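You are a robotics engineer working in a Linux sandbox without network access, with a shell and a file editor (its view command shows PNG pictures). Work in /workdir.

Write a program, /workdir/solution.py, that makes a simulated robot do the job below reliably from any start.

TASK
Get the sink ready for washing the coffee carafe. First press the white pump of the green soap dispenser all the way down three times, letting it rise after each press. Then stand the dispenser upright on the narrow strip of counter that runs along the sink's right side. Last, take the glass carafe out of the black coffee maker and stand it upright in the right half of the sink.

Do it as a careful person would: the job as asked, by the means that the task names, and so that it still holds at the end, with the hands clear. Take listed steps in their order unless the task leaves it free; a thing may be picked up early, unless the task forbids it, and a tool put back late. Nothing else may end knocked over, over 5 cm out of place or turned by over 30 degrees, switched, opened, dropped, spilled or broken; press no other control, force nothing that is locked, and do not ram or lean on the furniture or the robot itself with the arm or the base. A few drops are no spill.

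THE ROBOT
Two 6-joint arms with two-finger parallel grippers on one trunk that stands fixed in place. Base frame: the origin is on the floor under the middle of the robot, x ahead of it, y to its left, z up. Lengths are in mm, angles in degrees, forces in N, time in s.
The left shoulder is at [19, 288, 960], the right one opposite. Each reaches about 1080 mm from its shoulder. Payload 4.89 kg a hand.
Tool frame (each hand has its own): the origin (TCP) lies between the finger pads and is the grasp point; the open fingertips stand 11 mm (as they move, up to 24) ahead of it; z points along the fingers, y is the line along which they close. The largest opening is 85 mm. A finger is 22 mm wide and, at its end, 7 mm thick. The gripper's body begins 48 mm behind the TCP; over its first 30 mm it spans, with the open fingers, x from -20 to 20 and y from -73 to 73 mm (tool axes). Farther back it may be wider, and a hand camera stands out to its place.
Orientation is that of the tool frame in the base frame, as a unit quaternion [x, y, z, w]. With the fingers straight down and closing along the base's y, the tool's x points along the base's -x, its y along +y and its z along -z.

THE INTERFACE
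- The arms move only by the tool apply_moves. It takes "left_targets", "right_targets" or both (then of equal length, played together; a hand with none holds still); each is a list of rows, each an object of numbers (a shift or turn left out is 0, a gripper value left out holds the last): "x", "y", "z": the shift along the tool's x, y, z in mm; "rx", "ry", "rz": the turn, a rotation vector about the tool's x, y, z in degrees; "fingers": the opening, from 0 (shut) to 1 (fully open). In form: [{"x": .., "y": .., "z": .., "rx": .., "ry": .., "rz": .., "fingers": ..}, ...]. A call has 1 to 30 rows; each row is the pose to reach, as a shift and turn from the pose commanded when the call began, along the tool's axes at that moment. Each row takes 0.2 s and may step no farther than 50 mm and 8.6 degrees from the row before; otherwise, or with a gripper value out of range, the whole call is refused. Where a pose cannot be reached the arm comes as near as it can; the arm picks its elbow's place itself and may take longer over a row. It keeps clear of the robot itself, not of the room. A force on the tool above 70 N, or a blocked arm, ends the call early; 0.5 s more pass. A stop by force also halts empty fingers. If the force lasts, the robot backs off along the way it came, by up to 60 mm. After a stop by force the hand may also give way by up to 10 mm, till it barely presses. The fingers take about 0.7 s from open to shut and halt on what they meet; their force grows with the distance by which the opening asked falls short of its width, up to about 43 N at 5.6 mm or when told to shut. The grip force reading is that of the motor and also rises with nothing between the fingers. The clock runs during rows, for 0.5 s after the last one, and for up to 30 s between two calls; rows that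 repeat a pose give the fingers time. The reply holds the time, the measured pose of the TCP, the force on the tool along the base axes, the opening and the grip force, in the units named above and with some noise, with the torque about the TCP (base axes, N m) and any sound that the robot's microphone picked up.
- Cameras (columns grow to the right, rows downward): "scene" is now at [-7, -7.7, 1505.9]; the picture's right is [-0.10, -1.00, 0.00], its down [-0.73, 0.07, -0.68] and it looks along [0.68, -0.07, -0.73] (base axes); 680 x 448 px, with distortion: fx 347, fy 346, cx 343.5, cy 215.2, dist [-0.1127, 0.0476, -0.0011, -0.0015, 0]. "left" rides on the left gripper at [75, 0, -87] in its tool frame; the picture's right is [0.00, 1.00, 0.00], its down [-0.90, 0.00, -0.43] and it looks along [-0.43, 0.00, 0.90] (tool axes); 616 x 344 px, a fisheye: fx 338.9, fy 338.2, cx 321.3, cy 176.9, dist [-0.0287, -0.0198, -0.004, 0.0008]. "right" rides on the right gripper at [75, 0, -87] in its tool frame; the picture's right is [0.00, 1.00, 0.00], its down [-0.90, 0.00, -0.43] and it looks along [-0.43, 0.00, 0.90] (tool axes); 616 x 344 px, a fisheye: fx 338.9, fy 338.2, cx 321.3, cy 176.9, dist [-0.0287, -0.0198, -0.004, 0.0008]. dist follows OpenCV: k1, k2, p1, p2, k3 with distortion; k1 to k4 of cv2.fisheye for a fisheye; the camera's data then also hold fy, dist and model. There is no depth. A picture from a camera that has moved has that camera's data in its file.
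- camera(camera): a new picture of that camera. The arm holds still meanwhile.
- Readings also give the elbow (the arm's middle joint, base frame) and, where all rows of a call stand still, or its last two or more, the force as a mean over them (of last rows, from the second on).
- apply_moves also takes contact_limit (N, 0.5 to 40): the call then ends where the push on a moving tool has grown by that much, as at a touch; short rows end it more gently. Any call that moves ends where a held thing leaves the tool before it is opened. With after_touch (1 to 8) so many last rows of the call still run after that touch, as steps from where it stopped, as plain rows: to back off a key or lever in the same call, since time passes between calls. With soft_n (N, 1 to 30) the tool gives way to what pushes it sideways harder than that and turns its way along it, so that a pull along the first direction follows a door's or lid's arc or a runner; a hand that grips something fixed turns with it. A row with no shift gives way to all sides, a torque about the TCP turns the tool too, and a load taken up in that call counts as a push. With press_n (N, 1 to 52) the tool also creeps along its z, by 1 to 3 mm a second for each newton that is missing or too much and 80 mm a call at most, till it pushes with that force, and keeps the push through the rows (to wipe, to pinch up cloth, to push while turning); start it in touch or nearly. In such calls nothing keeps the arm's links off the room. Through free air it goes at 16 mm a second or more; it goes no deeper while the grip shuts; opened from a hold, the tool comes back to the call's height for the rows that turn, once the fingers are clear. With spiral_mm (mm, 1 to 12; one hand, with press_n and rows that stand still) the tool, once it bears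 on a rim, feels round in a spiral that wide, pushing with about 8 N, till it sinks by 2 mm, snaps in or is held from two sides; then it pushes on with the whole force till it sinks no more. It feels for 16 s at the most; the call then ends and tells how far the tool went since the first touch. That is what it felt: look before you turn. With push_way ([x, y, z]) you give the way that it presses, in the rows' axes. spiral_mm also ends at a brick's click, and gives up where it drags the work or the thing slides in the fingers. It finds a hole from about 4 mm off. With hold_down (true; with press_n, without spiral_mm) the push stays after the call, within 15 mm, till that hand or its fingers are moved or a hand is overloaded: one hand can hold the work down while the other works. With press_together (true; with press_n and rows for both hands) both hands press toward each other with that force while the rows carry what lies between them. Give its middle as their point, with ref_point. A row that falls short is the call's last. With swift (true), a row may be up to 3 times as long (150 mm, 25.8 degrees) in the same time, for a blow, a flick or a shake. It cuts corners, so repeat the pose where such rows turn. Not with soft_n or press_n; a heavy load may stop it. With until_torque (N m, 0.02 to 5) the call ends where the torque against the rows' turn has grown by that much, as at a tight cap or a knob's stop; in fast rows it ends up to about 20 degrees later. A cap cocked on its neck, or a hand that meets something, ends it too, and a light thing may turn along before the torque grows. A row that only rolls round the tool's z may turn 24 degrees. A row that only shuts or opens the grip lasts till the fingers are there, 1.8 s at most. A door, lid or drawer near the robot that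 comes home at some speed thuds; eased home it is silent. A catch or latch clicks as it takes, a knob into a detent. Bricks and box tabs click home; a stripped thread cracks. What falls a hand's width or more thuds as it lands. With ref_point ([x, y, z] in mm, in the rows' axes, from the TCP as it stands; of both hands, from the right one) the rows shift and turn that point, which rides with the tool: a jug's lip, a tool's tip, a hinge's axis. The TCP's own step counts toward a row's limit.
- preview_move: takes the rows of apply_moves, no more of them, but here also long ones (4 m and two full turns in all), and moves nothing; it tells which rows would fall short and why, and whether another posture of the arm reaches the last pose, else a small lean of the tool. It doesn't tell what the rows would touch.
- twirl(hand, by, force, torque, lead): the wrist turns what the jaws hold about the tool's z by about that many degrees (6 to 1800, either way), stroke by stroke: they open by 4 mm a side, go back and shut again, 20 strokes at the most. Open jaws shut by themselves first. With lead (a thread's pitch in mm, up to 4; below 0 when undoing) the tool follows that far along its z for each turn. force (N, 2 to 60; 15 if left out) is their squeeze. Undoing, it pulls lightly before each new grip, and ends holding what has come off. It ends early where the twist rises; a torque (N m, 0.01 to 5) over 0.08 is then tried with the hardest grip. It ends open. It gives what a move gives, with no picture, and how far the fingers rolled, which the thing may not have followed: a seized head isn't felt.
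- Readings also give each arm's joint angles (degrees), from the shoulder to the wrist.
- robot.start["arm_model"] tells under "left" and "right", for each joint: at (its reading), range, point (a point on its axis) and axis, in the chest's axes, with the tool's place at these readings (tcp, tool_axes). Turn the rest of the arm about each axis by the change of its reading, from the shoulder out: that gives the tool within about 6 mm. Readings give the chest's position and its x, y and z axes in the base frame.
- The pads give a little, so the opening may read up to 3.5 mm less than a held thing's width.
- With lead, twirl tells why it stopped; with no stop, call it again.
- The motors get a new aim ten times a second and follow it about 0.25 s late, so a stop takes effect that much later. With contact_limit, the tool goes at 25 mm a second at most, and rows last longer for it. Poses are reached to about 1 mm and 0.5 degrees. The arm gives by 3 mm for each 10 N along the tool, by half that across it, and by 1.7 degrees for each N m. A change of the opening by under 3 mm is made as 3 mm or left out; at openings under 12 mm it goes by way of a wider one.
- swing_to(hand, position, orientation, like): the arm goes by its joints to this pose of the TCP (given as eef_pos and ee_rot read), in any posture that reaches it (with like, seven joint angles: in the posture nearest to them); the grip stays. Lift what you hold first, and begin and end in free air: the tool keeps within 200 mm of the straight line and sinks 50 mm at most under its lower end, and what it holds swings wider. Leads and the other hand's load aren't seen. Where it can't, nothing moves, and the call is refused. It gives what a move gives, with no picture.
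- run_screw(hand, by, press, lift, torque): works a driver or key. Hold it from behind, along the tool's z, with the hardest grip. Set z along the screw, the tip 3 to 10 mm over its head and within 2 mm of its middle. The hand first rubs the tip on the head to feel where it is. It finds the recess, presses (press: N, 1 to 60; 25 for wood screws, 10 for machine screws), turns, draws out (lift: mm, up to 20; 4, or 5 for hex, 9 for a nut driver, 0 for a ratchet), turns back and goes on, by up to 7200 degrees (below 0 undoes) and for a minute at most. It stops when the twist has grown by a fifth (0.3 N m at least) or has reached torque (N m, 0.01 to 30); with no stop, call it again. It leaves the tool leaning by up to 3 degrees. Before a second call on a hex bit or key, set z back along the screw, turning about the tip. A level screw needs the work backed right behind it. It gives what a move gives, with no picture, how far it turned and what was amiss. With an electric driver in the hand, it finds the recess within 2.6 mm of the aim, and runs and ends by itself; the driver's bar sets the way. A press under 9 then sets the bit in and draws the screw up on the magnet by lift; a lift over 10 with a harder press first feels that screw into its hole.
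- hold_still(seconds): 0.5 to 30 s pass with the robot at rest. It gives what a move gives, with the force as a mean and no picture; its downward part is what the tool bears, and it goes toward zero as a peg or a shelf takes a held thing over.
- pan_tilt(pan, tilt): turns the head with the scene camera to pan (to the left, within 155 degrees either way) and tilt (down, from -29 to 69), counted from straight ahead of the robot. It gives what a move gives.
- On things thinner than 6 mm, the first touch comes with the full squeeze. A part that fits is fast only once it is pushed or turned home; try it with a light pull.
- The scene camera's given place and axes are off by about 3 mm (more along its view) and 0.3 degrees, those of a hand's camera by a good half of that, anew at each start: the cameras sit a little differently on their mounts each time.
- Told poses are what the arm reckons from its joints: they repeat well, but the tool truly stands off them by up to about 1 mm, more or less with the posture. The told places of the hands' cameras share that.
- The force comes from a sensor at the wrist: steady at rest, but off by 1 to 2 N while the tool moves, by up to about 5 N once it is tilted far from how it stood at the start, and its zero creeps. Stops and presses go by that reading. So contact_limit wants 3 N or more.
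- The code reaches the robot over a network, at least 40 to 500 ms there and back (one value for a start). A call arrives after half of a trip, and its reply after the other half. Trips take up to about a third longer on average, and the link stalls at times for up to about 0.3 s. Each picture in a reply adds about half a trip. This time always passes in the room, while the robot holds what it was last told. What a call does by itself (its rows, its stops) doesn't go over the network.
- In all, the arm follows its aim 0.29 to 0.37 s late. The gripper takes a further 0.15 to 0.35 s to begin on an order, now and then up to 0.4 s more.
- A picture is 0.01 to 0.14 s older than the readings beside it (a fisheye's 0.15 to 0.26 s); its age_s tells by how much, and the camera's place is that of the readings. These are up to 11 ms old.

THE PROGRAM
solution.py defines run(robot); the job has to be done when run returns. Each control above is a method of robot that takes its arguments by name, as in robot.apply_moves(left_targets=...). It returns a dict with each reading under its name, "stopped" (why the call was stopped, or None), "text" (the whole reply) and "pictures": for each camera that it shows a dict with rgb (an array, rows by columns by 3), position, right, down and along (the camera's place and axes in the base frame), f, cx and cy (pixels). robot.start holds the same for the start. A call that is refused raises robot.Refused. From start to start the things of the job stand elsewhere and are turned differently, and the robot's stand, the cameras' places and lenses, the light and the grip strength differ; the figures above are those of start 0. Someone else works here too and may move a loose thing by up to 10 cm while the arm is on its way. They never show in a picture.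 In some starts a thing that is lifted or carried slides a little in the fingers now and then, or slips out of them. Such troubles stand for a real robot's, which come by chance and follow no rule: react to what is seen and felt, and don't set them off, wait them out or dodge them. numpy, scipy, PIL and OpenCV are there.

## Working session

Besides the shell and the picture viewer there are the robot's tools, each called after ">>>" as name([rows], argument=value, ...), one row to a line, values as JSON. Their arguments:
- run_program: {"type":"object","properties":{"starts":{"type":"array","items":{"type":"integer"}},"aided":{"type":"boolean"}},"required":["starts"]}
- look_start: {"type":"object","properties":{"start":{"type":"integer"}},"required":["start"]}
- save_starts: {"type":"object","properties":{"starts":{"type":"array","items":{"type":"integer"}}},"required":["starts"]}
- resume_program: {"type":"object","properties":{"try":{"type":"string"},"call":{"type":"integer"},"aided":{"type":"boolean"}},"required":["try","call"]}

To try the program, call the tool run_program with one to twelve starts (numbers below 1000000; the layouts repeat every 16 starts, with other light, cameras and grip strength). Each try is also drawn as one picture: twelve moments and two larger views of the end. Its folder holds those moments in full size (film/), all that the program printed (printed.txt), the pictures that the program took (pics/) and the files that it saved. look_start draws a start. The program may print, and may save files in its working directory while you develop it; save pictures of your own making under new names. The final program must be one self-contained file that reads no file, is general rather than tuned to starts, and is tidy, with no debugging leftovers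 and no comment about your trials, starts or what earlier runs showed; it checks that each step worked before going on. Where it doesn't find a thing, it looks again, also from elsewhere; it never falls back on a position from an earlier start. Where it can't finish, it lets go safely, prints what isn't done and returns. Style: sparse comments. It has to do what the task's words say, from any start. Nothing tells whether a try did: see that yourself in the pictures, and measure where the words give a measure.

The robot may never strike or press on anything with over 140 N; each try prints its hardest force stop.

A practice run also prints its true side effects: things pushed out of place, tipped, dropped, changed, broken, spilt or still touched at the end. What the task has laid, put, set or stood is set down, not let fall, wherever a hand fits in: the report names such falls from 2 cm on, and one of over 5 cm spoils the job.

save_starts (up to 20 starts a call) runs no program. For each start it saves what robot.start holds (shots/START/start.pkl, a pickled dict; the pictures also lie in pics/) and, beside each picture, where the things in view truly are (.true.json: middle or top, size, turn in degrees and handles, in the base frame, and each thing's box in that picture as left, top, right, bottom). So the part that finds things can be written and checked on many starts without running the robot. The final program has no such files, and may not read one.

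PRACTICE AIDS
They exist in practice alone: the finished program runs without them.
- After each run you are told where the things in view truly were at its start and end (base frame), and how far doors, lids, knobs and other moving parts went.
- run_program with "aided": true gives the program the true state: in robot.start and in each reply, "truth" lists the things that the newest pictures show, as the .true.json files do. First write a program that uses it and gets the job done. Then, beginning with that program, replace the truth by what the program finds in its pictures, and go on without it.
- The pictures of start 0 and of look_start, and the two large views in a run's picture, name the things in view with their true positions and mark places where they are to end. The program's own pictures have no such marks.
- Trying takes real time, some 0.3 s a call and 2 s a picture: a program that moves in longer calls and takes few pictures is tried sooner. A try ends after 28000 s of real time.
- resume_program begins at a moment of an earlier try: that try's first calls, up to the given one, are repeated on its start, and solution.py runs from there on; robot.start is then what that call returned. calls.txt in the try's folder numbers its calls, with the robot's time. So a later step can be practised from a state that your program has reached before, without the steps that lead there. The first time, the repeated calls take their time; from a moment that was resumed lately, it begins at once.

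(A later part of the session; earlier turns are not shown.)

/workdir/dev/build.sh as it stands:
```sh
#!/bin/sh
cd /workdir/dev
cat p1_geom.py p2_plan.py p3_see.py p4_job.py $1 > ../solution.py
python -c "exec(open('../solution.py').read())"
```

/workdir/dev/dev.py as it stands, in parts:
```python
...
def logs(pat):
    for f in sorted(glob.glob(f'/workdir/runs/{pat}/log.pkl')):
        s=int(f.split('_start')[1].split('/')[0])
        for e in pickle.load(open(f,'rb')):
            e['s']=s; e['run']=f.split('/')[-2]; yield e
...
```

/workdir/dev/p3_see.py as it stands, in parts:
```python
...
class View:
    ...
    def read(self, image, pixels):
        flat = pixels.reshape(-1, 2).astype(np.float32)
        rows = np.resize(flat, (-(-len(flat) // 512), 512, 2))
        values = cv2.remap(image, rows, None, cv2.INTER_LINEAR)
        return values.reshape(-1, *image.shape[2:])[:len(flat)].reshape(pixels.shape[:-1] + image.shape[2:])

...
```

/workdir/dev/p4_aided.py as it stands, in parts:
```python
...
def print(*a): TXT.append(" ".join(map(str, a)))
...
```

```bash
cd /workdir; cp dev/p4_job.py dev/p4_job.v1; cut -c1-210 runs/007_start11/log.txt
```

```text
      picture 0
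      picture 1
      kitchen q 0.73
      machine q 0.86
 route 4 (0.4s)
        #1 t 7.9 r n14 cl - at [ 209.6 -512.3 1420. ] F [ 0.4 -0.2 -0.3] o 85.2   
        #2 t 11.2 r n13 cl - at [ 198.4 -620.  1174.6] F [-0.4  0.  -0.1] o 85.2   
      machine q 0.83
  find q 1.00 (0.6s)
 glimpse dispenser True [963.2 -25.  760. ] -33 K [ 63.9 198.9 760. ] yaw 12.1 [[964.0, -22.0, 828.0] yaw 145.0 tilt 0 [760.0, 897.0]] (0.6s)
survey K [ 776.7 -119.1    0. ] -45.4 M [ 217.1 -277.4  910. ] yaw 119.9 mount [ 3.3  0.8 -2. ] (6.0s)
  route 1 (0.0s)
        #4 t 17.9 l n20 cl - at [ 843.2    7.5 1024.6] F [ 0.   0.4 -0.3] o 85.2   
      picture 2
  find q 0.87 (0.4s)
 locate dispenser None [963.5 -22.8 760. ] -36 K [ 61.  201.4 760. ] yaw 9.7 [[964.0, -22.0, 828.0] yaw 145.0 tilt 0 [760.0, 897.0]] (0.4s)
 route 1 (0.0s)
        #6 t 21.2 l n10 cl - at [ 931.6  -14.4 1006.9] F [-0.4  0.  -0.9] o 0.0   
      picture 3
      again q 0.82 shift [0.7 0.8 0. ]
 still_there dispenser True [964.2 -22.1 760. ] -36 K [ 60.9 202.5 760. ] yaw 9.3 [[964.0, -22.0, 828.0] yaw 145.0 tilt 0 [760.0, 897.0]] (0.1s)
        #8 t 24.7 l n13 cl 5 at [959.3 -20.4 965.9] F [-0.4  0.  -1.1] o 0.0 -0.0]  
      picture 4
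      again q 0.71 shift [ 0.  -0.2  0. ]
  still_there dispenser True [964.2 -22.2 760. ] -37 K [ 61.  202.3 760. ] yaw 8.9 [[964.0, -22.0, 828.0] yaw 145.0 tilt 0 [760.0, 897.0]] (0.1s)
        #10 t 27.5 l n9 cl 20.0 at [959.9 -21.1 943.6] F [0.1 0.  6.5] o 0.0 6.4]  
        #11 t 29.0 l n4 cl - at [959.7 -21.3 941.5] F [-0.3  0.3  8.4] o 0.0 8.1]  
        #12 t 30.5 l n4 cl - at [959.8 -21.1 940.2] F [-0.5  0.2 10.3] o 0.0 9.5]  
        #13 t 32.0 l n4 cl - at [959.6 -21.2 938.1] F [-0.4  0.8 12.1] o 0.0 11.4]  
        #14 t 33.5 l n4 cl - at [959.7 -21.2 936.5] F [-0.5  0.7 13.9] o 0.0 13.0]  
        #15 t 35.0 l n4 cl - at [959.6 -21.2 936.4] F [-0.9  0.8 16.9] o 0.0 13.0]  
        #16 t 36.5 l n4 cl - at [959.6 -21.2 936.3] F [-1.2  1.2 20.8] o 0.0 13.0]  
        #17 t 38.8 l n8 cl - at [959.9 -21.4 960. ] F [ 0.1  0.  -1.4] o 0.0 -0.0]  
        #18 t 41.4 l n0 cl - at [959.9 -21.4 960. ] F [ 0.3 -0.5 -1.3] o 0.0 -0.0]  
 press True (0.2s)
        #19 t 42.9 l n4 cl 5 at [959.7 -21.  966.2] F [-0.1 -0.2 -1. ] o 0.0 -0.0]  
      picture 5
      again q 0.67 shift [ 0.3 -0.   0. ]
  still_there dispenser True [964.4 -22.3 760. ] -36 K [ 61.2 202.5 760. ] yaw 9.2 [[964.0, -22.0, 828.0] yaw 145.0 tilt 0 [760.0, 897.0]] (0.1s)
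        #21 t 45.7 l n9 cl 20.0 at [959.6 -21.3 943.3] F [-0.7  0.1  7.1] o 0.0 6.5]  
        #22 t 47.1 l n4 cl - at [959.3 -21.  941.7] F [-0.2  0.5  8.6] o 0.0 8.1]  
        #23 t 48.6 l n4 cl - at [959.2 -20.9 939.8] F [-0.2 -0.2 10.4] o 0.0 9.9]  
        #24 t 50.1 l n4 cl - at [959.2 -21.  937.9] F [-0.4  0.  12.4] o 0.0 11.7]  
        #25 t 51.6 l n4 cl - at [959.2 -21.  936.6] F [-0.8  0.3 14.4] o 0.0 13.0]  
        #26 t 53.1 l n4 cl - at [959.1 -21.  936.5] F [-0.9  0.6 19.3] o 0.0 13.0]  
        #27 t 55.4 l n8 cl - at [960.8 -21.4 961.9] F [-0.1 -0.1 -1.4] o 0.0 -0.0]  
        #28 t 58.0 l n0 cl - at [960.8 -21.4 962. ] F [-0.3 -0.3 -1.5] o 0.0 -0.0]  
 press True (0.2s)
        #29 t 59.5 l n4 cl 5 at [960.1 -20.9 966.3] F [-0.3 -0.3 -1.7] o 0.0 -0.0]  
      picture 6
      again q 0.72 shift [-0.  0.  0.]
  still_there dispenser True [964.4 -22.2 760. ] -37 K [ 61.2 202.5 760. ] yaw 8.8 [[964.0, -22.0, 828.0] yaw 145.0 tilt 0 [760.0, 897.0]] (0.1s)
        #31 t 62.3 l n9 cl 20.0 at [959.5 -20.9 943. ] F [-0.3  0.3  7.1] o 0.0 6.8]  
        #32 t 63.8 l n4 cl - at [959.4 -20.8 941.4] F [-0.6  0.3  8.9] o 0.0 8.3]  
        #33 t 65.3 l n4 cl - at [959.5 -21.  940. ] F [-0.3  0.3  9.9] o 0.0 9.7]  
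        #34 t 66.8 l n4 cl - at [959.4 -20.9 938. ] F [-0.3  0.2 12. ] o 0.0 11.6]  
        #35 t 68.3 l n4 cl - at [959.4 -20.7 936.5] F [-0.5  0.1 13.9] o 0.0 13.0]  
        #36 t 69.8 l n4 cl - at [959.3 -20.7 936.4] F [-1.   0.5 17. ] o 0.0 13.0]  
        #37 t 71.3 l n4 cl - at [959.3 -20.7 936.3] F [-1.8  0.6 20.9] o 0.0 13.0]  
        #38 t 73.6 l n8 cl - at [960.8 -21.3 960.1] F [-0.4  0.  -1.3] o 0.0 -0.0]  
        #39 t 76.2 l n0 cl - at [960.8 -21.3 960.2] F [-0.5  0.3 -1.3] o 0.0 -0.0]  
 press True (0.2s)
        #40 t 78.2 l n7 cl - at [ 933.6  -14.  1001.7] F [-0.5 -0.3 -0.9] o 0.0 -0.0]  
pump None (1.2s)
  route 4 (0.6s)
 plan lean 40 at [ -6.2   0.  140.4] goal [ 90.  -3. 910.] yaw 10.0 merit 41.0 51.0 way gap 26 slack 27 (0.7s)
  route 1 (0.0s)
        #41 t 81.9 l n11 cl - at [923.2   8.1 954.2] F [ 0.  -0.4 -0.8] o 63.6   
      picture 7
      again q 0.46 shift [-0.2 -1.   0. ]
  still_there dispenser True [964.2 -23.3 760. ] -33 K [ 61.8 201.7 760. ] yaw 12.0 [[964.0, -22.0, 828.0] yaw 145.0 tilt 0 [760.0, 897.0]] (0.2s)
        #43 t 86.7 l n19 cl 6 at [959.2 -20.  900.5] F [-0.1  0.2 -0.7] o 63.6   
      picture 8
      again q 0.45 shift [0.2 0.2 0. ]
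  still_there dispenser True [964.4 -23.1 760. ] -34 K [ 61.8 201.9 760. ] yaw 11.4 [[964.0, -22.0, 828.0] yaw 145.0 tilt 0 [760.0, 897.0]] (0.1s)
        #45 t 89.0 l n3 cl - at [959.3 -19.9 900.7] F [ 0.1  0.  -0.5] o 30.8   
        #46 t 91.3 l n8 cl - at [959.  -20.1 919.6] F [-0.2 -0.3 -4.4] o 30.8 [[963.0, -23.0, 848.0] yaw 145.0 tilt 0 [779.0, 916.0]]  
        #47 t 92.4 l n0 cl - at [959.  -20.1 919.7] F [-0.2  0.  -4.5] o 30.8 [[963.0, -23.0, 848.0] yaw 145.0 tilt 0 [779.0, 916.0]]  
 take dispenser True [964.4 -23.1 760. ] -34 K [ 61.8 201.9 760. ] yaw 11.4 [[963.0, -23.0, 848.0] yaw 145.0 tilt 0 [779.0, 916.0]] (0.3s)
        #48 t 95.1 l n10 cl 10 at [960.1 -19.3 955.9] F [-0.5  0.  -4. ] o 30.8 [[964.0, -22.0, 884.0] yaw 145.0 tilt 0 [815.0, 953.0]]  
 convey True (0.0s)
        #49 t 101.0 l n26 cl - at [ 831.7 -183.1 1105. ] F [-0.4 -0.4 -3. ] o 30.8 [[836.0, -186.0, 1033.0] yaw 144.0 tilt 1 [964.0, 1102.0]]  
 convey True (0.0s)
        #50 t 104.9 l n16 cl 4 at [ 832.6 -183.3 1065.1] F [-0.5 -0.2 -3.7] o 30.8 [[837.0, -186.0, 993.0] yaw 144.0 tilt 1 [924.0, 1062.0]]  
        #51 t 107.2 l n15 cl 4 at [ 833.2 -182.5 1050.5] F [-0.4  0.1 -2.6] o 30.8 [[837.0, -185.0, 979.0] yaw 144.0 tilt 0 [910.0, 1047.0]] STOP stopped in row 9 (left hand): the force on the tool changed by a
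 set_down dispenser None [964.4 -23.1 760. ] -34 K [ 61.8 201.9 760. ] yaw 11.4 [[837.0, -185.0, 979.0] yaw 144.0 tilt 0 [910.0, 1047.0]] (0.0s)
        #52 t 109.1 l n3 cl - at [ 833.1 -182.5 1050.6] F [-0.4 -0.3 -0.6] o 64.4 [[837.0, -185.0, 978.0] yaw 144.0 tilt 0 [910.0, 1047.0]]  
        #53 t 113.2 l n17 cl 10 at [ 796.4 -157.2 1103.8] F [-0.3 -0.6 -1.1] o 64.4   
 release dispenser None [ 838.1 -186.9  910. ] -35 K [ 90.  -3. 910.] yaw 10.0 [[837.0, -185.0, 978.0] yaw 144.0 tilt 0 [910.0, 1047.0]] (0.0s)
  route 1 (0.0s)
        #54 t 115.9 l n10 cl - at [ 703.  -108.2 1150.7] F [-0.1  0.1 -0.7] o 85.2   
      picture 9
  find q 0.70 (0.5s)
 locate dispenser None [ 837.  -185.8  910. ] -35 K [ 89.4  -3.1 910. ] yaw 10.0 [[837.0, -185.0, 978.0] yaw 144.0 tilt 0 [910.0, 1047.0]] (0.6s)
shift dispenser None [ 837.  -185.8  910. ] -35 K [ 89.4  -3.1 910. ] yaw 10.0 [[837.0, -185.0, 978.0] yaw 144.0 tilt 0 [910.0, 1047.0]] (1.7s)
  route 1 (0.0s)
        #56 t 120.1 l n14 cl - at [ 601.8 -335.7 1113.2] F [-0.1  0.1 -1.1] o 85.2   
      picture 10
  find q 0.82 (0.7s)
 locate carafe None [ 730.5 -469.7  942. ] 137 K [ 217.  -278.8  942. ] yaw -177.3 [[716.0, -454.0, 997.0] yaw 138.0 tilt 0 [942.0, 1053.0]] (0.8s)
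  route 4 (0.8s)
 plan lean 40 at [92.2 -0.  75.8] goal [120. 205. 760.] yaw 160.0 merit 19.0 17.0 way gap 15 slack 9 (1.0s)
  route 1 (0.0s)
        #58 t 124.6 l n8 cl - at [ 634.1 -380.8 1063.8] F [-0.2  0.1 -1.1] o 45.2   
      picture 11
      again q 0.94 shift [-0.5  0.9  0. ]
  still_there carafe True [ 730.1 -468.8  942. ] 138 K [ 216.  -278.5  942. ] yaw -177.1 [[716.0, -454.0, 997.0] yaw 138.0 tilt 0 [942.0, 1053.0]] (0.2s)
        #60 t 128.6 l n15 cl 6 at [ 661.9 -407.5 1018. ] F [-0.5 -0.2 -0.9] o 45.2   
      picture 12
      again q 0.95 shift [-0.7  1.3  0. ]
  still_there carafe True [ 729.4 -467.5  942. ] 138 K [ 214.6 -278.1  942. ] yaw -177.0 [[716.0, -454.0, 997.0] yaw 138.0 tilt 0 [942.0, 1053.0]] (0.2s)
        #62 t 130.8 l n3 cl - at [ 661.9 -407.4 1018.1] F [-0.5  0.2 -0.2] o 14.0   
        #63 t 132.6 l n5 cl - at [ 661.1 -405.2 1027.4] F [ 0.  -0.4 -3.8] o 14.0 [[715.0, -452.0, 1007.0] yaw 139.0 tilt 0 [951.0, 1063.0]]  
        #64 t 133.7 l n0 cl - at [ 661.1 -405.3 1027.4] F [-0.2 -0.5 -3.7] o 14.0 [[715.0, -452.0, 1007.0] yaw 139.0 tilt 0 [951.0, 1063.0]]  
 take carafe True [ 729.4 -467.5  942. ] 138 K [ 214.6 -278.1  942. ] yaw -177.0 [[715.0, -452.0, 1007.0] yaw 139.0 tilt 0 [951.0, 1063.0]] (0.4s)
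        #65 t 137.9 l n18 cl 10 at [ 595.  -344.1 1026.8] F [-0.2 -0.4 -3.5] o 14.0 [[649.0, -391.0, 1007.0] yaw 139.0 tilt 1 [951.0, 1063.0]]  
        #66 t 142.0 l n17 cl 10 at [ 561.4 -314.4 1053.7] F [-0.2 -0.6 -4.2] o 14.0 [[615.0, -362.0, 1033.0] yaw 138.0 tilt 0 [977.0, 1089.0]]  
 convey True (0.0s)
        #67 t 146.6 l n19 cl - at [ 780.3   10.2 1125. ] F [-0.7 -0.5 -3.5] o 14.0 [[826.0, -46.0, 1105.0] yaw 129.0 tilt 1 [1048.0, 1162.0]]  
        #68 t 150.8 l n18 cl - at [967.4  21.9 889.9] F [-0.2 -0.4 -3. ] o 14.0 [[998.0, -43.0, 869.0] yaw 116.0 tilt 0 [814.0, 925.0]]  
 convey True (0.0s)
        #69 t 154.5 l n15 cl 4 at [967.3  23.3 851.7] F [-0.2 -0.5 -2.8] o 14.0 [[998.0, -42.0, 831.0] yaw 116.0 tilt 0 [775.0, 887.0]]  
        #70 t 157.0 l n15 cl 4 at [967.4  22.6 835.7] F [-0.3 -0.2 -1.4] o 14.0 [[998.0, -42.0, 816.0] yaw 116.0 tilt 0 [760.0, 871.0]] STOP stopped in row 9 (left hand): the force on the tool changed by as muc
 set_down carafe None [ 729.4 -467.5  942. ] 138 K [ 214.6 -278.1  942. ] yaw -177.0 [[998.0, -42.0, 816.0] yaw 116.0 tilt 0 [760.0, 871.0]] (0.0s)
        #71 t 158.9 l n3 cl - at [967.4  22.7 835.7] F [-0.1 -0.7 -0.5] o 45.2 [[837.0, -185.0, 978.0] yaw 144.0 tilt 0 [910.0, 1047.0]]  
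        #72 t 164.6 l n25 cl 10 at [967.   22.7 945.4] F [-0.2 -0.3 -0.8] o 45.2   
 release carafe None [1006.2  -60.5  760. ] 115 K [120. 205. 760.] yaw 160.0 [[998.0, -42.0, 815.0] yaw 115.0 tilt 0 [760.0, 871.0]] (0.0s)
  route 1 (0.0s)
        #73 t 167.5 l n11 cl - at [ 874.6   71.  1026.6] F [ 0.  -0.2 -0.7] o 85.2   
      picture 13
  find q 0.81 (1.5s)
 locate carafe None [1005.7  -61.1  760. ] 115 K [120.5 204.2 760. ] yaw 160.5 [[998.0, -42.0, 815.0] yaw 115.0 tilt 0 [760.0, 871.0]] (1.6s)
shift carafe None [1005.7  -61.1  760. ] 115 K [120.5 204.2 760. ] yaw 160.5 [[998.0, -42.0, 815.0] yaw 115.0 tilt 0 [760.0, 871.0]] (3.8s)
  route 1 (0.0s)
        #75 t 172.5 l n13 cl - at [ 725.7  -75.5 1149.8] F [-0.1 -0.3 -0.8] o 85.2   
      picture 14
  find q 0.75 (0.5s)
 locate dispenser None [ 835.5 -185.1  910. ] 144 K [ 88.8  -4.1 910. ] yaw -171.2 [[837.0, -185.0, 978.0] yaw 144.0 tilt 0 [910.0, 1047.0]] (0.5s)
shift dispenser None [ 835.5 -185.1  910. ] 144 K [ 88.8  -4.1 910. ] yaw -171.2 [[837.0, -185.0, 978.0] yaw 144.0 tilt 0 [910.0, 1047.0]] (0.5s)
['stopped', 'text', 't', 'left_eef_pos', 'left_ee_rot', 'left_force', 'left_wrist_torque', 'left_opening', 'left_finger_force', 'left_joint angles', 'left_elbow', 'right_eef_pos', 'right_ee_rot', 'right_force',
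```

View /workdir/runs/007_start11/film.png

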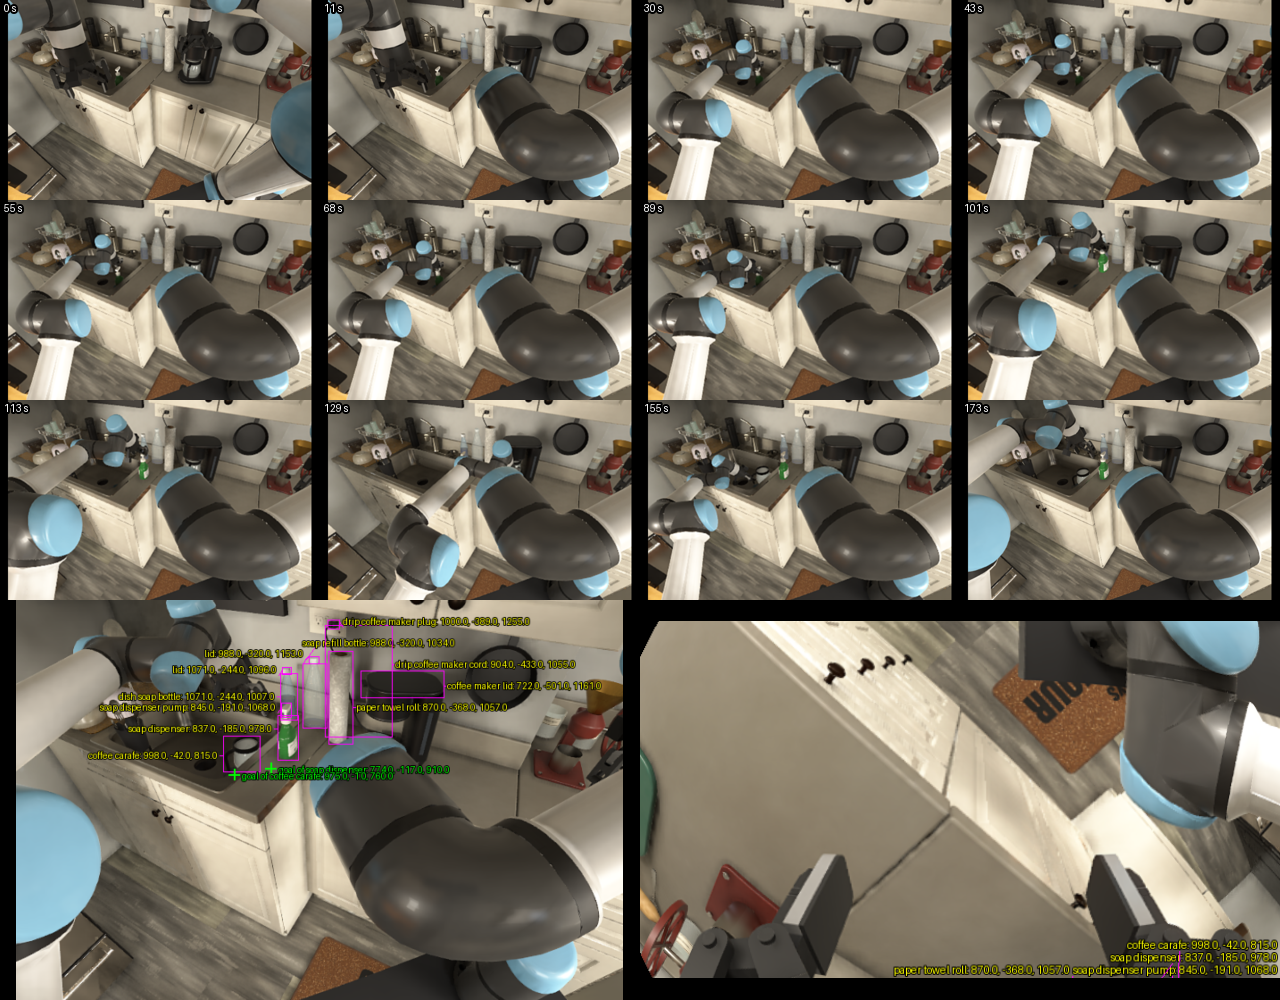

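```bash
cd /workdir/dev
cat > brief.py <<'EOF'
import sys,glob,re
for f in sorted(glob.glob(f'/workdir/runs/{int(sys.argv[1]):03d}_*/log.txt')):
    L=open(f).read().split('\n')
    q=[float(m) for l in L for m in re.findall(r'find q ([\d.]+)',l)]
    a=[float(m) for l in L for m in re.findall(r'again q ([\d.]+)',l)]
    tilt=max([int(m) for l in L for m in re.findall(r'tilt (\d+)',l)]+[0])
    print('==',f.split('/')[-2],'kitchen/machine',[l.split()[-1] for l in L if re.match(r'\s+(kitchen|machine) q',l)],'find',q,'again min',min(a,default=None),'tilt',tilt)
    for l in L:
        s=l.strip()
        if s.startswith('plan'): print('   ',re.sub(r'\s+',' ',s)[:130])
        elif ' False' in s or 'route None' in s or 'Traceback' in s or 'Error' in s or ('STOP' in s and 'changed by' not in s) or s.endswith("']") and s.startswith('#'): print('  !',re.sub(r'\s+',' ',s)[:230])
EOF
python brief.py 7
```

```text
== 007_start11 kitchen/machine ['0.73', '0.86', '0.83'] find [1.0, 0.87, 0.7, 0.82, 0.81, 0.75] again min 0.45 tilt 1
    plan lean 40 at [ -6.2 0. 140.4] goal [ 90. -3. 910.] yaw 10.0 merit 41.0 51.0 way gap 26 slack 27 (0.7s)
    plan lean 40 at [92.2 -0. 75.8] goal [120. 205. 760.] yaw 160.0 merit 19.0 17.0 way gap 15 slack 9 (1.0s)
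== 007_start13 kitchen/machine ['0.48', '0.62', '0.62'] find [0.91, 0.83, 0.78, 0.66, 0.78, 0.83] again min 0.36 tilt 13
    plan lean 40 at [ -8.5 7.2 140.4] goal [110. -3. 910.] yaw 50.0 merit 58.0 92.0 way gap 26 slack 39 (0.8s)
    plan lean 45 at [92.5 -0. 75.5] goal [100. 224. 760.] yaw 140.0 merit 34.0 32.0 way gap 21 slack 23 (1.2s)
== 007_start4 kitchen/machine ['0.57', '0.60', '0.63'] find [0.92, 0.94, 0.79, 0.69, 0.74, 0.81] again min 0.64 tilt 0
    plan lean 30 at [ -1.8 0.3 141.1] goal [110. -3. 910.] yaw 20.0 merit 34.0 46.0 way gap 26 slack 20 (0.8s)
    plan lean 40 at [92.2 -0. 75.8] goal [120. 205. 760.] yaw 150.0 merit 14.0 33.0 way gap 9 slack 19 (1.1s)
```

>>> run_program(starts=[16,17,18,19,21,22,23,24], aided=true)

```text
start 16: the program ran to its end; ended at 206 s after 73 calls; force stops 0; side effects: none; picture: runs/008_start16/film.png
truly, at the start (base frame, mm): soap dispenser pump middle [939.0, 86.0, 918.0], slid to -0.0 (shut 0.0, open 13.0); soap dispenser middle [941.0, 96.0, 828.0], turned 78.0 degrees; sink counter top [704.0, -46.0, 910.0], turned -135.0 degrees; coffee carafe middle [645.0, -383.0, 997.0], turned 138.0 degrees; kitchen sink top [904.0, 70.0, 760.0], turned -135.0 degrees; coffee maker lid middle [651.0, -430.0, 1161.0], turned to -0.0 degrees (shut 0.0, open 58.0); drip coffee maker middle [651.0, -429.0, 1032.0], turned 163.0 degrees; coffee maker switch middle [684.0, -321.0, 927.0], turned to -0.0 degrees (shut 0.0, open 14.0); paper towel roll middle [799.0, -297.0, 1057.0], turned -135.0 degrees
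truly, at the end (base frame, mm): soap dispenser pump middle [778.0, -134.0, 1068.0], slid to -0.0 (shut 0.0, open 13.0); soap dispenser middle [780.0, -124.0, 978.0], turned 77.0 degrees; sink counter top [704.0, -46.0, 910.0], turned -135.0 degrees; coffee carafe middle [931.0, 60.0, 815.0], turned 96.0 degrees; kitchen sink top [904.0, 70.0, 760.0], turned -135.0 degrees; lid middle [917.0, -249.0, 1153.0], turned -120.0 degrees; paper towel roll middle [799.0, -297.0, 1057.0], turned -135.0 degrees; lid middle [1001.0, -173.0, 1096.0], turned -125.0 degrees; soap refill bottle middle [917.0, -249.0, 1034.0], turned -120.0 degrees; coffee maker lid middle [651.0, -430.0, 1161.0], turned to -0.0 degrees (shut 0.0, open 58.0); dish soap bottle middle [1001.0, -173.0, 1007.0], turned -125.0 degrees; drip coffee maker plug middle [929.0, -318.0, 1255.0], turned -135.0 degrees; drip coffee maker cord middle [833.0, -363.0, 1055.0]; coffee maker switch middle [684.0, -321.0, 927.0], turned to -0.0 degrees (shut 0.0, open 14.0); drip coffee maker middle [651.0, -429.0, 1032.0], turned 163.0 degrees; small skillet middle [562.0, -682.0, 1229.0], turned -135.0 degrees
truly, parts that move: soap dispenser pump slides from 0 (shut) to 13 (open) mm: -0 at the start, -0 to 13 on the way, -0 at the end; coffee maker lid turns from 0 (shut) to 58 (open) degrees: -0 at the start, -0 to -0 on the way, -0 at the end; coffee maker switch turns from 0 (shut) to 14 (open) degrees: -0 at the start, -0 to -0 on the way, -0 at the end; faucet lever turns from 0 (shut) to 28 (open) degrees: -0 at the start, -0 to -0 on the way, -0 at the end
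Done.

start 17: the program ran to its end; ended at 202 s after 76 calls; force stops 0; side effects: none; picture: runs/008_start17/film.png
truly, at the start (base frame, mm): soap dispenser pump middle [949.0, 85.0, 918.0], slid to -0.0 (shut 0.0, open 13.0); soap dispenser middle [940.0, 81.0, 828.0], turned -152.0 degrees; sink counter top [739.0, -81.0, 910.0], turned -135.0 degrees; coffee carafe middle [681.0, -419.0, 997.0], turned 138.0 degrees; kitchen sink top [940.0, 35.0, 760.0], turned -135.0 degrees; coffee maker lid middle [687.0, -466.0, 1161.0], turned to -0.0 degrees (shut 0.0, open 58.0); drip coffee maker middle [686.0, -464.0, 1032.0], turned 163.0 degrees; coffee maker switch middle [719.0, -356.0, 927.0], turned to -0.0 degrees (shut 0.0, open 14.0)
truly, at the end (base frame, mm): soap dispenser pump middle [821.0, -166.0, 1068.0], slid to -0.0 (shut 0.0, open 13.0); soap dispenser middle [812.0, -160.0, 978.0], turned 145.0 degrees; sink counter top [739.0, -81.0, 910.0], turned -135.0 degrees; coffee carafe middle [963.0, -2.0, 815.0], turned 106.0 degrees; kitchen sink top [940.0, 35.0, 760.0], turned -135.0 degrees; paper towel roll middle [834.0, -332.0, 1057.0], turned -135.0 degrees; lid middle [953.0, -285.0, 1153.0], turned -120.0 degrees; coffee maker lid middle [687.0, -466.0, 1161.0], turned to -0.0 degrees (shut 0.0, open 58.0); soap refill bottle middle [953.0, -285.0, 1034.0], turned -120.0 degrees; lid middle [1036.0, -208.0, 1096.0], turned -125.0 degrees; coffee maker switch middle [719.0, -356.0, 927.0], turned to -0.0 degrees (shut 0.0, open 14.0); drip coffee maker middle [686.0, -464.0, 1032.0], turned 163.0 degrees; drip coffee maker cord middle [869.0, -398.0, 1055.0]; dish soap bottle middle [1036.0, -208.0, 1007.0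], turned -125.0 degrees; drip coffee maker plug middle [965.0, -354.0, 1255.0], turned -135.0 degrees; small skillet middle [597.0, -717.0, 1229.0], turned -135.0 degrees
truly, parts that move: soap dispenser pump slides from 0 (shut) to 13 (open) mm: -0 at the start, -0 to 13 on the way, -0 at the end; coffee maker lid turns from 0 (shut) to 58 (open) degrees: -0 at the start, -0 to -0 on the way, -0 at the end; coffee maker switch turns from 0 (shut) to 14 (open) degrees: -0 at the start, -0 to -0 on the way, -0 at the end; faucet lever turns from 0 (shut) to 28 (open) degrees: -0 at the start, -0 to -0 on the way, -0 at the end; outlet reset button slides from 0 (shut) to 3 (open) mm: 3 at the start, 3 to 3 on the way, 3 at the end; outlet test button slides from 0 (shut) to 3 (open) mm: -0 at the start, -0 to -0 on the way, -0 at the end
Done.

start 18: the program ran to its end; ended at 182 s after 72 calls; force stops 0; side effects: none; picture: runs/008_start18/film.png
truly, at the start (base frame, mm): soap dispenser pump middle [588.0, 724.0, 918.0], slid to -0.0 (shut 0.0, open 13.0); soap dispenser middle [582.0, 716.0, 828.0], turned -126.0 degrees; sink counter top [530.0, 465.0, 910.0], turned -90.0 degrees; coffee carafe middle [727.0, 185.0, 997.0], turned -177.0 degrees; kitchen sink top [590.0, 689.0, 760.0], turned -90.0 degrees; coffee maker lid middle [765.0, 156.0, 1161.0], turned to -0.0 degrees (shut 0.0, open 58.0); drip coffee maker middle [763.0, 157.0, 1032.0], turned -152.0 degrees; coffee maker switch middle [710.0, 256.0, 927.0], turned to -0.0 degrees (shut 0.0, open 14.0); small skillet middle [879.0, -85.0, 1229.0], turned -90.0 degrees
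truly, at the end (base frame, mm): soap dispenser pump middle [643.0, 469.0, 1068.0], slid to -0.0 (shut 0.0, open 13.0); soap dispenser middle [641.0, 459.0, 978.0], turned -106.0 degrees; sink counter top [530.0, 465.0, 910.0], turned -90.0 degrees; coffee carafe middle [579.0, 707.0, 815.0], turned 121.0 degrees; kitchen sink top [590.0, 689.0, 760.0], turned -90.0 degrees; lid middle [825.0, 472.0, 1153.0], turned -75.0 degrees; lid middle [830.0, 585.0, 1096.0], turned -80.0 degrees; paper towel roll middle [775.0, 355.0, 1057.0], turned -90.0 degrees; soap refill bottle middle [825.0, 472.0, 1034.0], turned -75.0 degrees; drip coffee maker plug middle [882.0, 432.0, 1255.0], turned -90.0 degrees; dish soap bottle middle [830.0, 585.0, 1007.0], turned -80.0 degrees; drip coffee maker cord middle [846.0, 333.0, 1055.0]; sink stopper middle [832.0, 700.0, 932.0], turned -90.0 degrees; coffee maker switch middle [710.0, 256.0, 927.0], turned to -0.0 degrees (shut 0.0, open 14.0); coffee maker lid middle [765.0, 156.0, 1161.0], turned to -0.0 degrees (shut 0.0, open 58.0); faucet lever middle [832.0, 888.0, 1125.0], turned to -0.0 degrees (shut 0.0, open 28.0)
truly, parts that move: soap dispenser pump slides from 0 (shut) to 13 (open) mm: -0 at the start, -0 to 13 on the way, -0 at the end; coffee maker lid turns from 0 (shut) to 58 (open) degrees: -0 at the start, -0 to -0 on the way, -0 at the end; coffee maker switch turns from 0 (shut) to 14 (open) degrees: -0 at the start, -0 to -0 on the way, -0 at the end; faucet lever turns from 0 (shut) to 28 (open) degrees: -0 at the start, -0 to -0 on the way, -0 at the end; outlet reset button slides from 0 (shut) to 3 (open) mm: 3 at the start, 3 to 3 on the way, 3 at the end; outlet test button slides from 0 (shut) to 3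 (open) mm: -0 at the start, -0 to -0 on the way, -0 at the end
Done.

start 19: the program ran to its end; ended at 177 s after 71 calls; force stops 0; side effects: none; picture: runs/008_start19/film.png
truly, at the start (base frame, mm): soap dispenser pump middle [693.0, 735.0, 918.0], slid to -0.0 (shut 0.0, open 13.0); soap dispenser middle [683.0, 736.0, 828.0], turned 172.0 degrees; sink counter top [580.0, 465.0, 910.0], turned -90.0 degrees; coffee carafe middle [777.0, 185.0, 997.0], turned -177.0 degrees; kitchen sink top [640.0, 689.0, 760.0], turned -90.0 degrees; coffee maker lid middle [815.0, 156.0, 1161.0], turned to -0.0 degrees (shut 0.0, open 58.0); drip coffee maker middle [813.0, 157.0, 1032.0], turned -152.0 degrees; paper towel roll middle [825.0, 355.0, 1057.0], turned -90.0 degrees; lid middle [875.0, 472.0, 1153.0], turned -75.0 degrees; lid middle [880.0, 585.0, 1096.0], turned -80.0 degrees; coffee maker switch middle [760.0, 256.0, 927.0], turned to -0.0 degrees (shut 0.0, open 14.0)
truly, at the end (base frame, mm): soap dispenser pump middle [699.0, 456.0, 1068.0], slid to -0.0 (shut 0.0, open 13.0); soap dispenser middle [690.0, 459.0, 978.0], turned 163.0 degrees; sink counter top [580.0, 465.0, 910.0], turned -90.0 degrees; coffee carafe middle [627.0, 709.0, 815.0], turned 119.0 degrees; kitchen sink top [640.0, 689.0, 760.0], turned -90.0 degrees; lid middle [875.0, 472.0, 1153.0], turned -75.0 degrees; lid middle [880.0, 585.0, 1096.0], turned -80.0 degrees; paper towel roll middle [825.0, 355.0, 1057.0], turned -90.0 degrees; soap refill bottle middle [875.0, 472.0, 1034.0], turned -75.0 degrees; drip coffee maker plug middle [932.0, 432.0, 1255.0], turned -90.0 degrees; dish soap bottle middle [880.0, 585.0, 1007.0], turned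 -80.0 degrees; drip coffee maker cord middle [896.0, 333.0, 1055.0]; sink stopper middle [882.0, 700.0, 932.0], turned -90.0 degrees; coffee maker switch middle [760.0, 256.0, 927.0], turned to -0.0 degrees (shut 0.0, open 14.0); coffee maker lid middle [815.0, 156.0, 1161.0], turned to -0.0 degrees (shut 0.0, open 58.0)
truly, parts that move: soap dispenser pump slides from 0 (shut) to 13 (open) mm: -0 at the start, -0 to 13 on the way, -0 at the end; coffee maker lid turns from 0 (shut) to 58 (open) degrees: -0 at the start, -0 to -0 on the way, -0 at the end; coffee maker switch turns from 0 (shut) to 14 (open) degrees: -0 at the start, -0 to -0 on the way, -0 at the end; faucet lever turns from 0 (shut) to 28 (open) degrees: -0 at the start, -0 to -0 on the way, -0 at the end
Done.

start 21: the program ran to its end; ended at 180 s after 71 calls; force stops 0; side effects: none; picture: runs/008_start21/film.png
truly, at the start (base frame, mm): soap dispenser pump middle [556.0, 710.0, 918.0], slid to -0.0 (shut 0.0, open 13.0); soap dispenser middle [563.0, 704.0, 828.0], turned -39.0 degrees; sink counter top [630.0, 415.0, 910.0], turned -90.0 degrees; kitchen sink top [690.0, 639.0, 760.0], turned -90.0 degrees
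truly, at the end (base frame, mm): soap dispenser pump middle [734.0, 422.0, 1068.0], slid to -0.0 (shut 0.0, open 13.0); soap dispenser middle [742.0, 416.0, 978.0], turned -40.0 degrees; sink counter top [630.0, 415.0, 910.0], turned -90.0 degrees; coffee carafe middle [697.0, 655.0, 815.0], turned 131.0 degrees; kitchen sink top [690.0, 639.0, 760.0], turned -90.0 degrees; lid middle [925.0, 422.0, 1153.0], turned -75.0 degrees; lid middle [930.0, 535.0, 1096.0], turned -80.0 degrees; paper towel roll middle [875.0, 305.0, 1057.0], turned -90.0 degrees; drip coffee maker plug middle [982.0, 382.0, 1255.0], turned -90.0 degrees; soap refill bottle middle [925.0, 422.0, 1034.0], turned -75.0 degrees; outlet test button middle [996.0, 412.0, 1267.0], slid to -0.0 (shut 0.0, open 3.0); dish soap bottle middle [930.0, 535.0, 1007.0], turned -80.0 degrees; drip coffee maker cord middle [946.0, 282.0, 1055.0]; coffee maker lid middle [865.0, 106.0, 1161.0], turned to -0.0 degrees (shut 0.0, open 58.0); coffee maker switch middle [811.0, 206.0, 927.0], turned to -0.0 degrees (shut 0.0, open 14.0); sink stopper middle [932.0, 650.0, 932.0], turned -90.0 degrees
truly, parts that move: soap dispenser pump slides from 0 (shut) to 13 (open) mm: -0 at the start, -0 to 13 on the way, -0 at the end; faucet lever turns from 0 (shut) to 28 (open) degrees: -0 at the start, -0 to -0 on the way, -0 at the end; coffee maker switch turns from 0 (shut) to 14 (open) degrees: -0 at the start, -0 to -0 on the way, -0 at the end; coffee maker lid turns from 0 (shut) to 58 (open) degrees: -0 at the start, -0 to -0 on the way, -0 at the end; outlet test button slides from 0 (shut) to 3 (open) mm: -0 at the start, -0 to -0 on the way, -0 at the end
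Done.

start 22: the program ran to its end; ended at 171 s after 71 calls; force stops 0; side effects: none; picture: runs/008_start22/film.png
truly, at the start (base frame, mm): soap dispenser pump middle [637.0, 628.0, 918.0], slid to -0.0 (shut 0.0, open 13.0); soap dispenser middle [642.0, 620.0, 828.0], turned -58.0 degrees; sink counter top [530.0, 415.0, 910.0], turned -90.0 degrees; coffee carafe middle [727.0, 135.0, 997.0], turned -177.0 degrees; kitchen sink top [590.0, 639.0, 760.0], turned -90.0 degrees; coffee maker lid middle [765.0, 106.0, 1161.0], turned to -0.0 degrees (shut 0.0, open 58.0); lid middle [825.0, 422.0, 1153.0], turned -75.0 degrees; lid middle [830.0, 535.0, 1096.0], turned -80.0 degrees; paper towel roll middle [775.0, 305.0, 1057.0], turned -90.0 degrees
truly, at the end (base frame, mm): soap dispenser pump middle [635.0, 419.0, 1068.0], slid to -0.0 (shut 0.0, open 13.0); soap dispenser middle [640.0, 411.0, 978.0], turned -60.0 degrees; sink counter top [530.0, 415.0, 910.0], turned -90.0 degrees; coffee carafe middle [581.0, 656.0, 815.0], turned 121.0 degrees; kitchen sink top [590.0, 639.0, 760.0], turned -90.0 degrees; lid middle [825.0, 422.0, 1153.0], turned -75.0 degrees; lid middle [830.0, 535.0, 1096.0], turned -80.0 degrees; paper towel roll middle [775.0, 305.0, 1057.0], turned -90.0 degrees; soap refill bottle middle [825.0, 422.0, 1034.0], turned -75.0 degrees; drip coffee maker plug middle [882.0, 382.0, 1255.0], turned -90.0 degrees; dish soap bottle middle [830.0, 535.0, 1007.0], turned -80.0 degrees; outlet reset button middle [898.0, 412.0, 1243.0], slid to 3.0 (shut 0.0, open 3.0); outlet test button middle [896.0, 412.0, 1267.0], slid to -0.0 (shut 0.0, open 3.0); drip coffee maker cord middle [846.0, 282.0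, 1055.0]; sink stopper middle [832.0, 650.0, 932.0], turned -90.0 degrees; coffee maker switch middle [711.0, 206.0, 927.0], turned to -0.0 degrees (shut 0.0, open 14.0)
truly, parts that move: soap dispenser pump slides from 0 (shut) to 13 (open) mm: -0 at the start, -0 to 13 on the way, -0 at the end; coffee maker lid turns from 0 (shut) to 58 (open) degrees: -0 at the start, -0 to -0 on the way, -0 at the end; faucet lever turns from 0 (shut) to 28 (open) degrees: -0 at the start, -0 to -0 on the way, -0 at the end; outlet reset button slides from 0 (shut) to 3 (open) mm: 3 at the start, 3 to 3 on the way, 3 at the end; coffee maker switch turns from 0 (shut) to 14 (open) degrees: -0 at the start, -0 to -0 on the way, -0 at the end; outlet test button slides from 0 (shut) to 3 (open) mm: -0 at the start, -0 to -0 on the way, -0 at the end
Done.

start 23: the program ran to its end; ended at 194 s after 72 calls; force stops 0; side effects: none; picture: runs/008_start23/film.png
truly, at the start (base frame, mm): soap dispenser pump middle [765.0, 744.0, 918.0], slid to -0.0 (shut 0.0, open 13.0); soap dispenser middle [757.0, 750.0, 828.0], turned 145.0 degrees; sink counter top [580.0, 465.0, 910.0], turned -90.0 degrees; coffee carafe middle [777.0, 185.0, 997.0], turned -177.0 degrees; kitchen sink top [640.0, 689.0, 760.0], turned -90.0 degrees; lid middle [875.0, 472.0, 1153.0], turned -75.0 degrees; lid middle [880.0, 585.0, 1096.0], turned -80.0 degrees
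truly, at the end (base frame, mm): soap dispenser pump middle [698.0, 454.0, 1068.0], slid to -0.0 (shut 0.0, open 13.0); soap dispenser middle [690.0, 459.0, 978.0], turned 149.0 degrees; sink counter top [580.0, 465.0, 910.0], turned -90.0 degrees; coffee carafe middle [631.0, 706.0, 815.0], turned 120.0 degrees; kitchen sink top [640.0, 689.0, 760.0], turned -90.0 degrees; lid middle [875.0, 472.0, 1153.0], turned -75.0 degrees; lid middle [880.0, 585.0, 1096.0], turned -80.0 degrees; paper towel roll middle [825.0, 355.0, 1057.0], turned -90.0 degrees; soap refill bottle middle [875.0, 472.0, 1034.0], turned -75.0 degrees; drip coffee maker plug middle [932.0, 432.0, 1255.0], turned -90.0 degrees; dish soap bottle middle [880.0, 585.0, 1007.0], turned -80.0 degrees; drip coffee maker cord middle [896.0, 332.0, 1055.0]; sink stopper middle [882.0, 700.0, 932.0], turned -90.0 degrees; coffee maker switch middle [761.0, 256.0, 927.0], turned to -0.0 degrees (shut 0.0, open 14.0); coffee maker lid middle [815.0, 156.0, 1161.0], turned to -0.0 degrees (shut 0.0, open 58.0); faucet lever middle [882.0, 887.0, 1125.0], turned to -0.0 degrees (shut 0.0, open 28.0)
truly, parts that move: soap dispenser pump slides from 0 (shut) to 13 (open) mm: -0 at the start, -0 to 13 on the way, -0 at the end; faucet lever turns from 0 (shut) to 28 (open) degrees: -0 at the start, -0 to -0 on the way, -0 at the end; coffee maker switch turns from 0 (shut) to 14 (open) degrees: -0 at the start, -0 to -0 on the way, -0 at the end; coffee maker lid turns from 0 (shut) to 58 (open) degrees: -0 at the start, -0 to -0 on the way, -0 at the end; outlet reset button slides from 0 (shut) to 3 (open) mm: 3 at the start, 3 to 3 on the way, 3 at the end; outlet test button slides from 0 (shut) to 3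 (open) mm: -0 at the start, -0 to -0 on the way, -0 at the end
Done.

start 24: the program ran to its end; ended at 174 s after 73 calls; force stops 0; side effects: none; picture: runs/008_start24/film.png
truly, at the start (base frame, mm): soap dispenser pump middle [683.0, 675.0, 918.0], slid to -0.0 (shut 0.0, open 13.0); soap dispenser middle [684.0, 665.0, 828.0], turned -86.0 degrees; sink counter top [530.0, 465.0, 910.0], turned -90.0 degrees; coffee carafe middle [727.0, 185.0, 997.0], turned -177.0 degrees; kitchen sink top [590.0, 689.0, 760.0], turned -90.0 degrees; coffee maker lid middle [765.0, 156.0, 1161.0], turned to -0.0 degrees (shut 0.0, open 58.0)
truly, at the end (base frame, mm): soap dispenser pump middle [643.0, 471.0, 1068.0], slid to -0.0 (shut 0.0, open 13.0); soap dispenser middle [643.0, 462.0, 978.0], turned -88.0 degrees; sink counter top [530.0, 465.0, 910.0], turned -90.0 degrees; coffee carafe middle [581.0, 703.0, 815.0], turned 121.0 degrees; kitchen sink top [590.0, 689.0, 760.0], turned -90.0 degrees; lid middle [825.0, 472.0, 1153.0], turned -75.0 degrees; lid middle [830.0, 585.0, 1096.0], turned -80.0 degrees; paper towel roll middle [775.0, 355.0, 1057.0], turned -90.0 degrees; soap refill bottle middle [825.0, 472.0, 1034.0], turned -75.0 degrees; drip coffee maker plug middle [882.0, 432.0, 1255.0], turned -90.0 degrees; dish soap bottle middle [830.0, 585.0, 1007.0], turned -80.0 degrees; outlet test button middle [896.0, 462.0, 1267.0], slid to -0.0 (shut 0.0, open 3.0); drip coffee maker cord middle [846.0, 332.0, 1055.0]; sink stopper middle [832.0, 700.0, 932.0], turned -90.0 degrees; coffee maker switch middle [711.0, 256.0, 927.0], turned to -0.0 degrees (shut 0.0, open 14.0); coffee maker lid middle [765.0, 156.0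, 1161.0], turned to -0.0 degrees (shut 0.0, open 58.0)
truly, parts that move: soap dispenser pump slides from 0 (shut) to 13 (open) mm: -0 at the start, -0 to 13 on the way, -0 at the end; coffee maker lid turns from 0 (shut) to 58 (open) degrees: -0 at the start, -0 to -0 on the way, -0 at the end; faucet lever turns from 0 (shut) to 28 (open) degrees: -0 at the start, -0 to -0 on the way, -0 at the end; outlet test button slides from 0 (shut) to 3 (open) mm: -0 at the start, -0 to -0 on the way, -0 at the end; coffee maker switch turns from 0 (shut) to 14 (open) degrees: -0 at the start, -0 to -0 on the way, -0 at the end; outlet reset button slides from 0 (shut) to 3 (open) mm: 3 at the start, 3 to 3 on the way, 3 at the end
Done.
```

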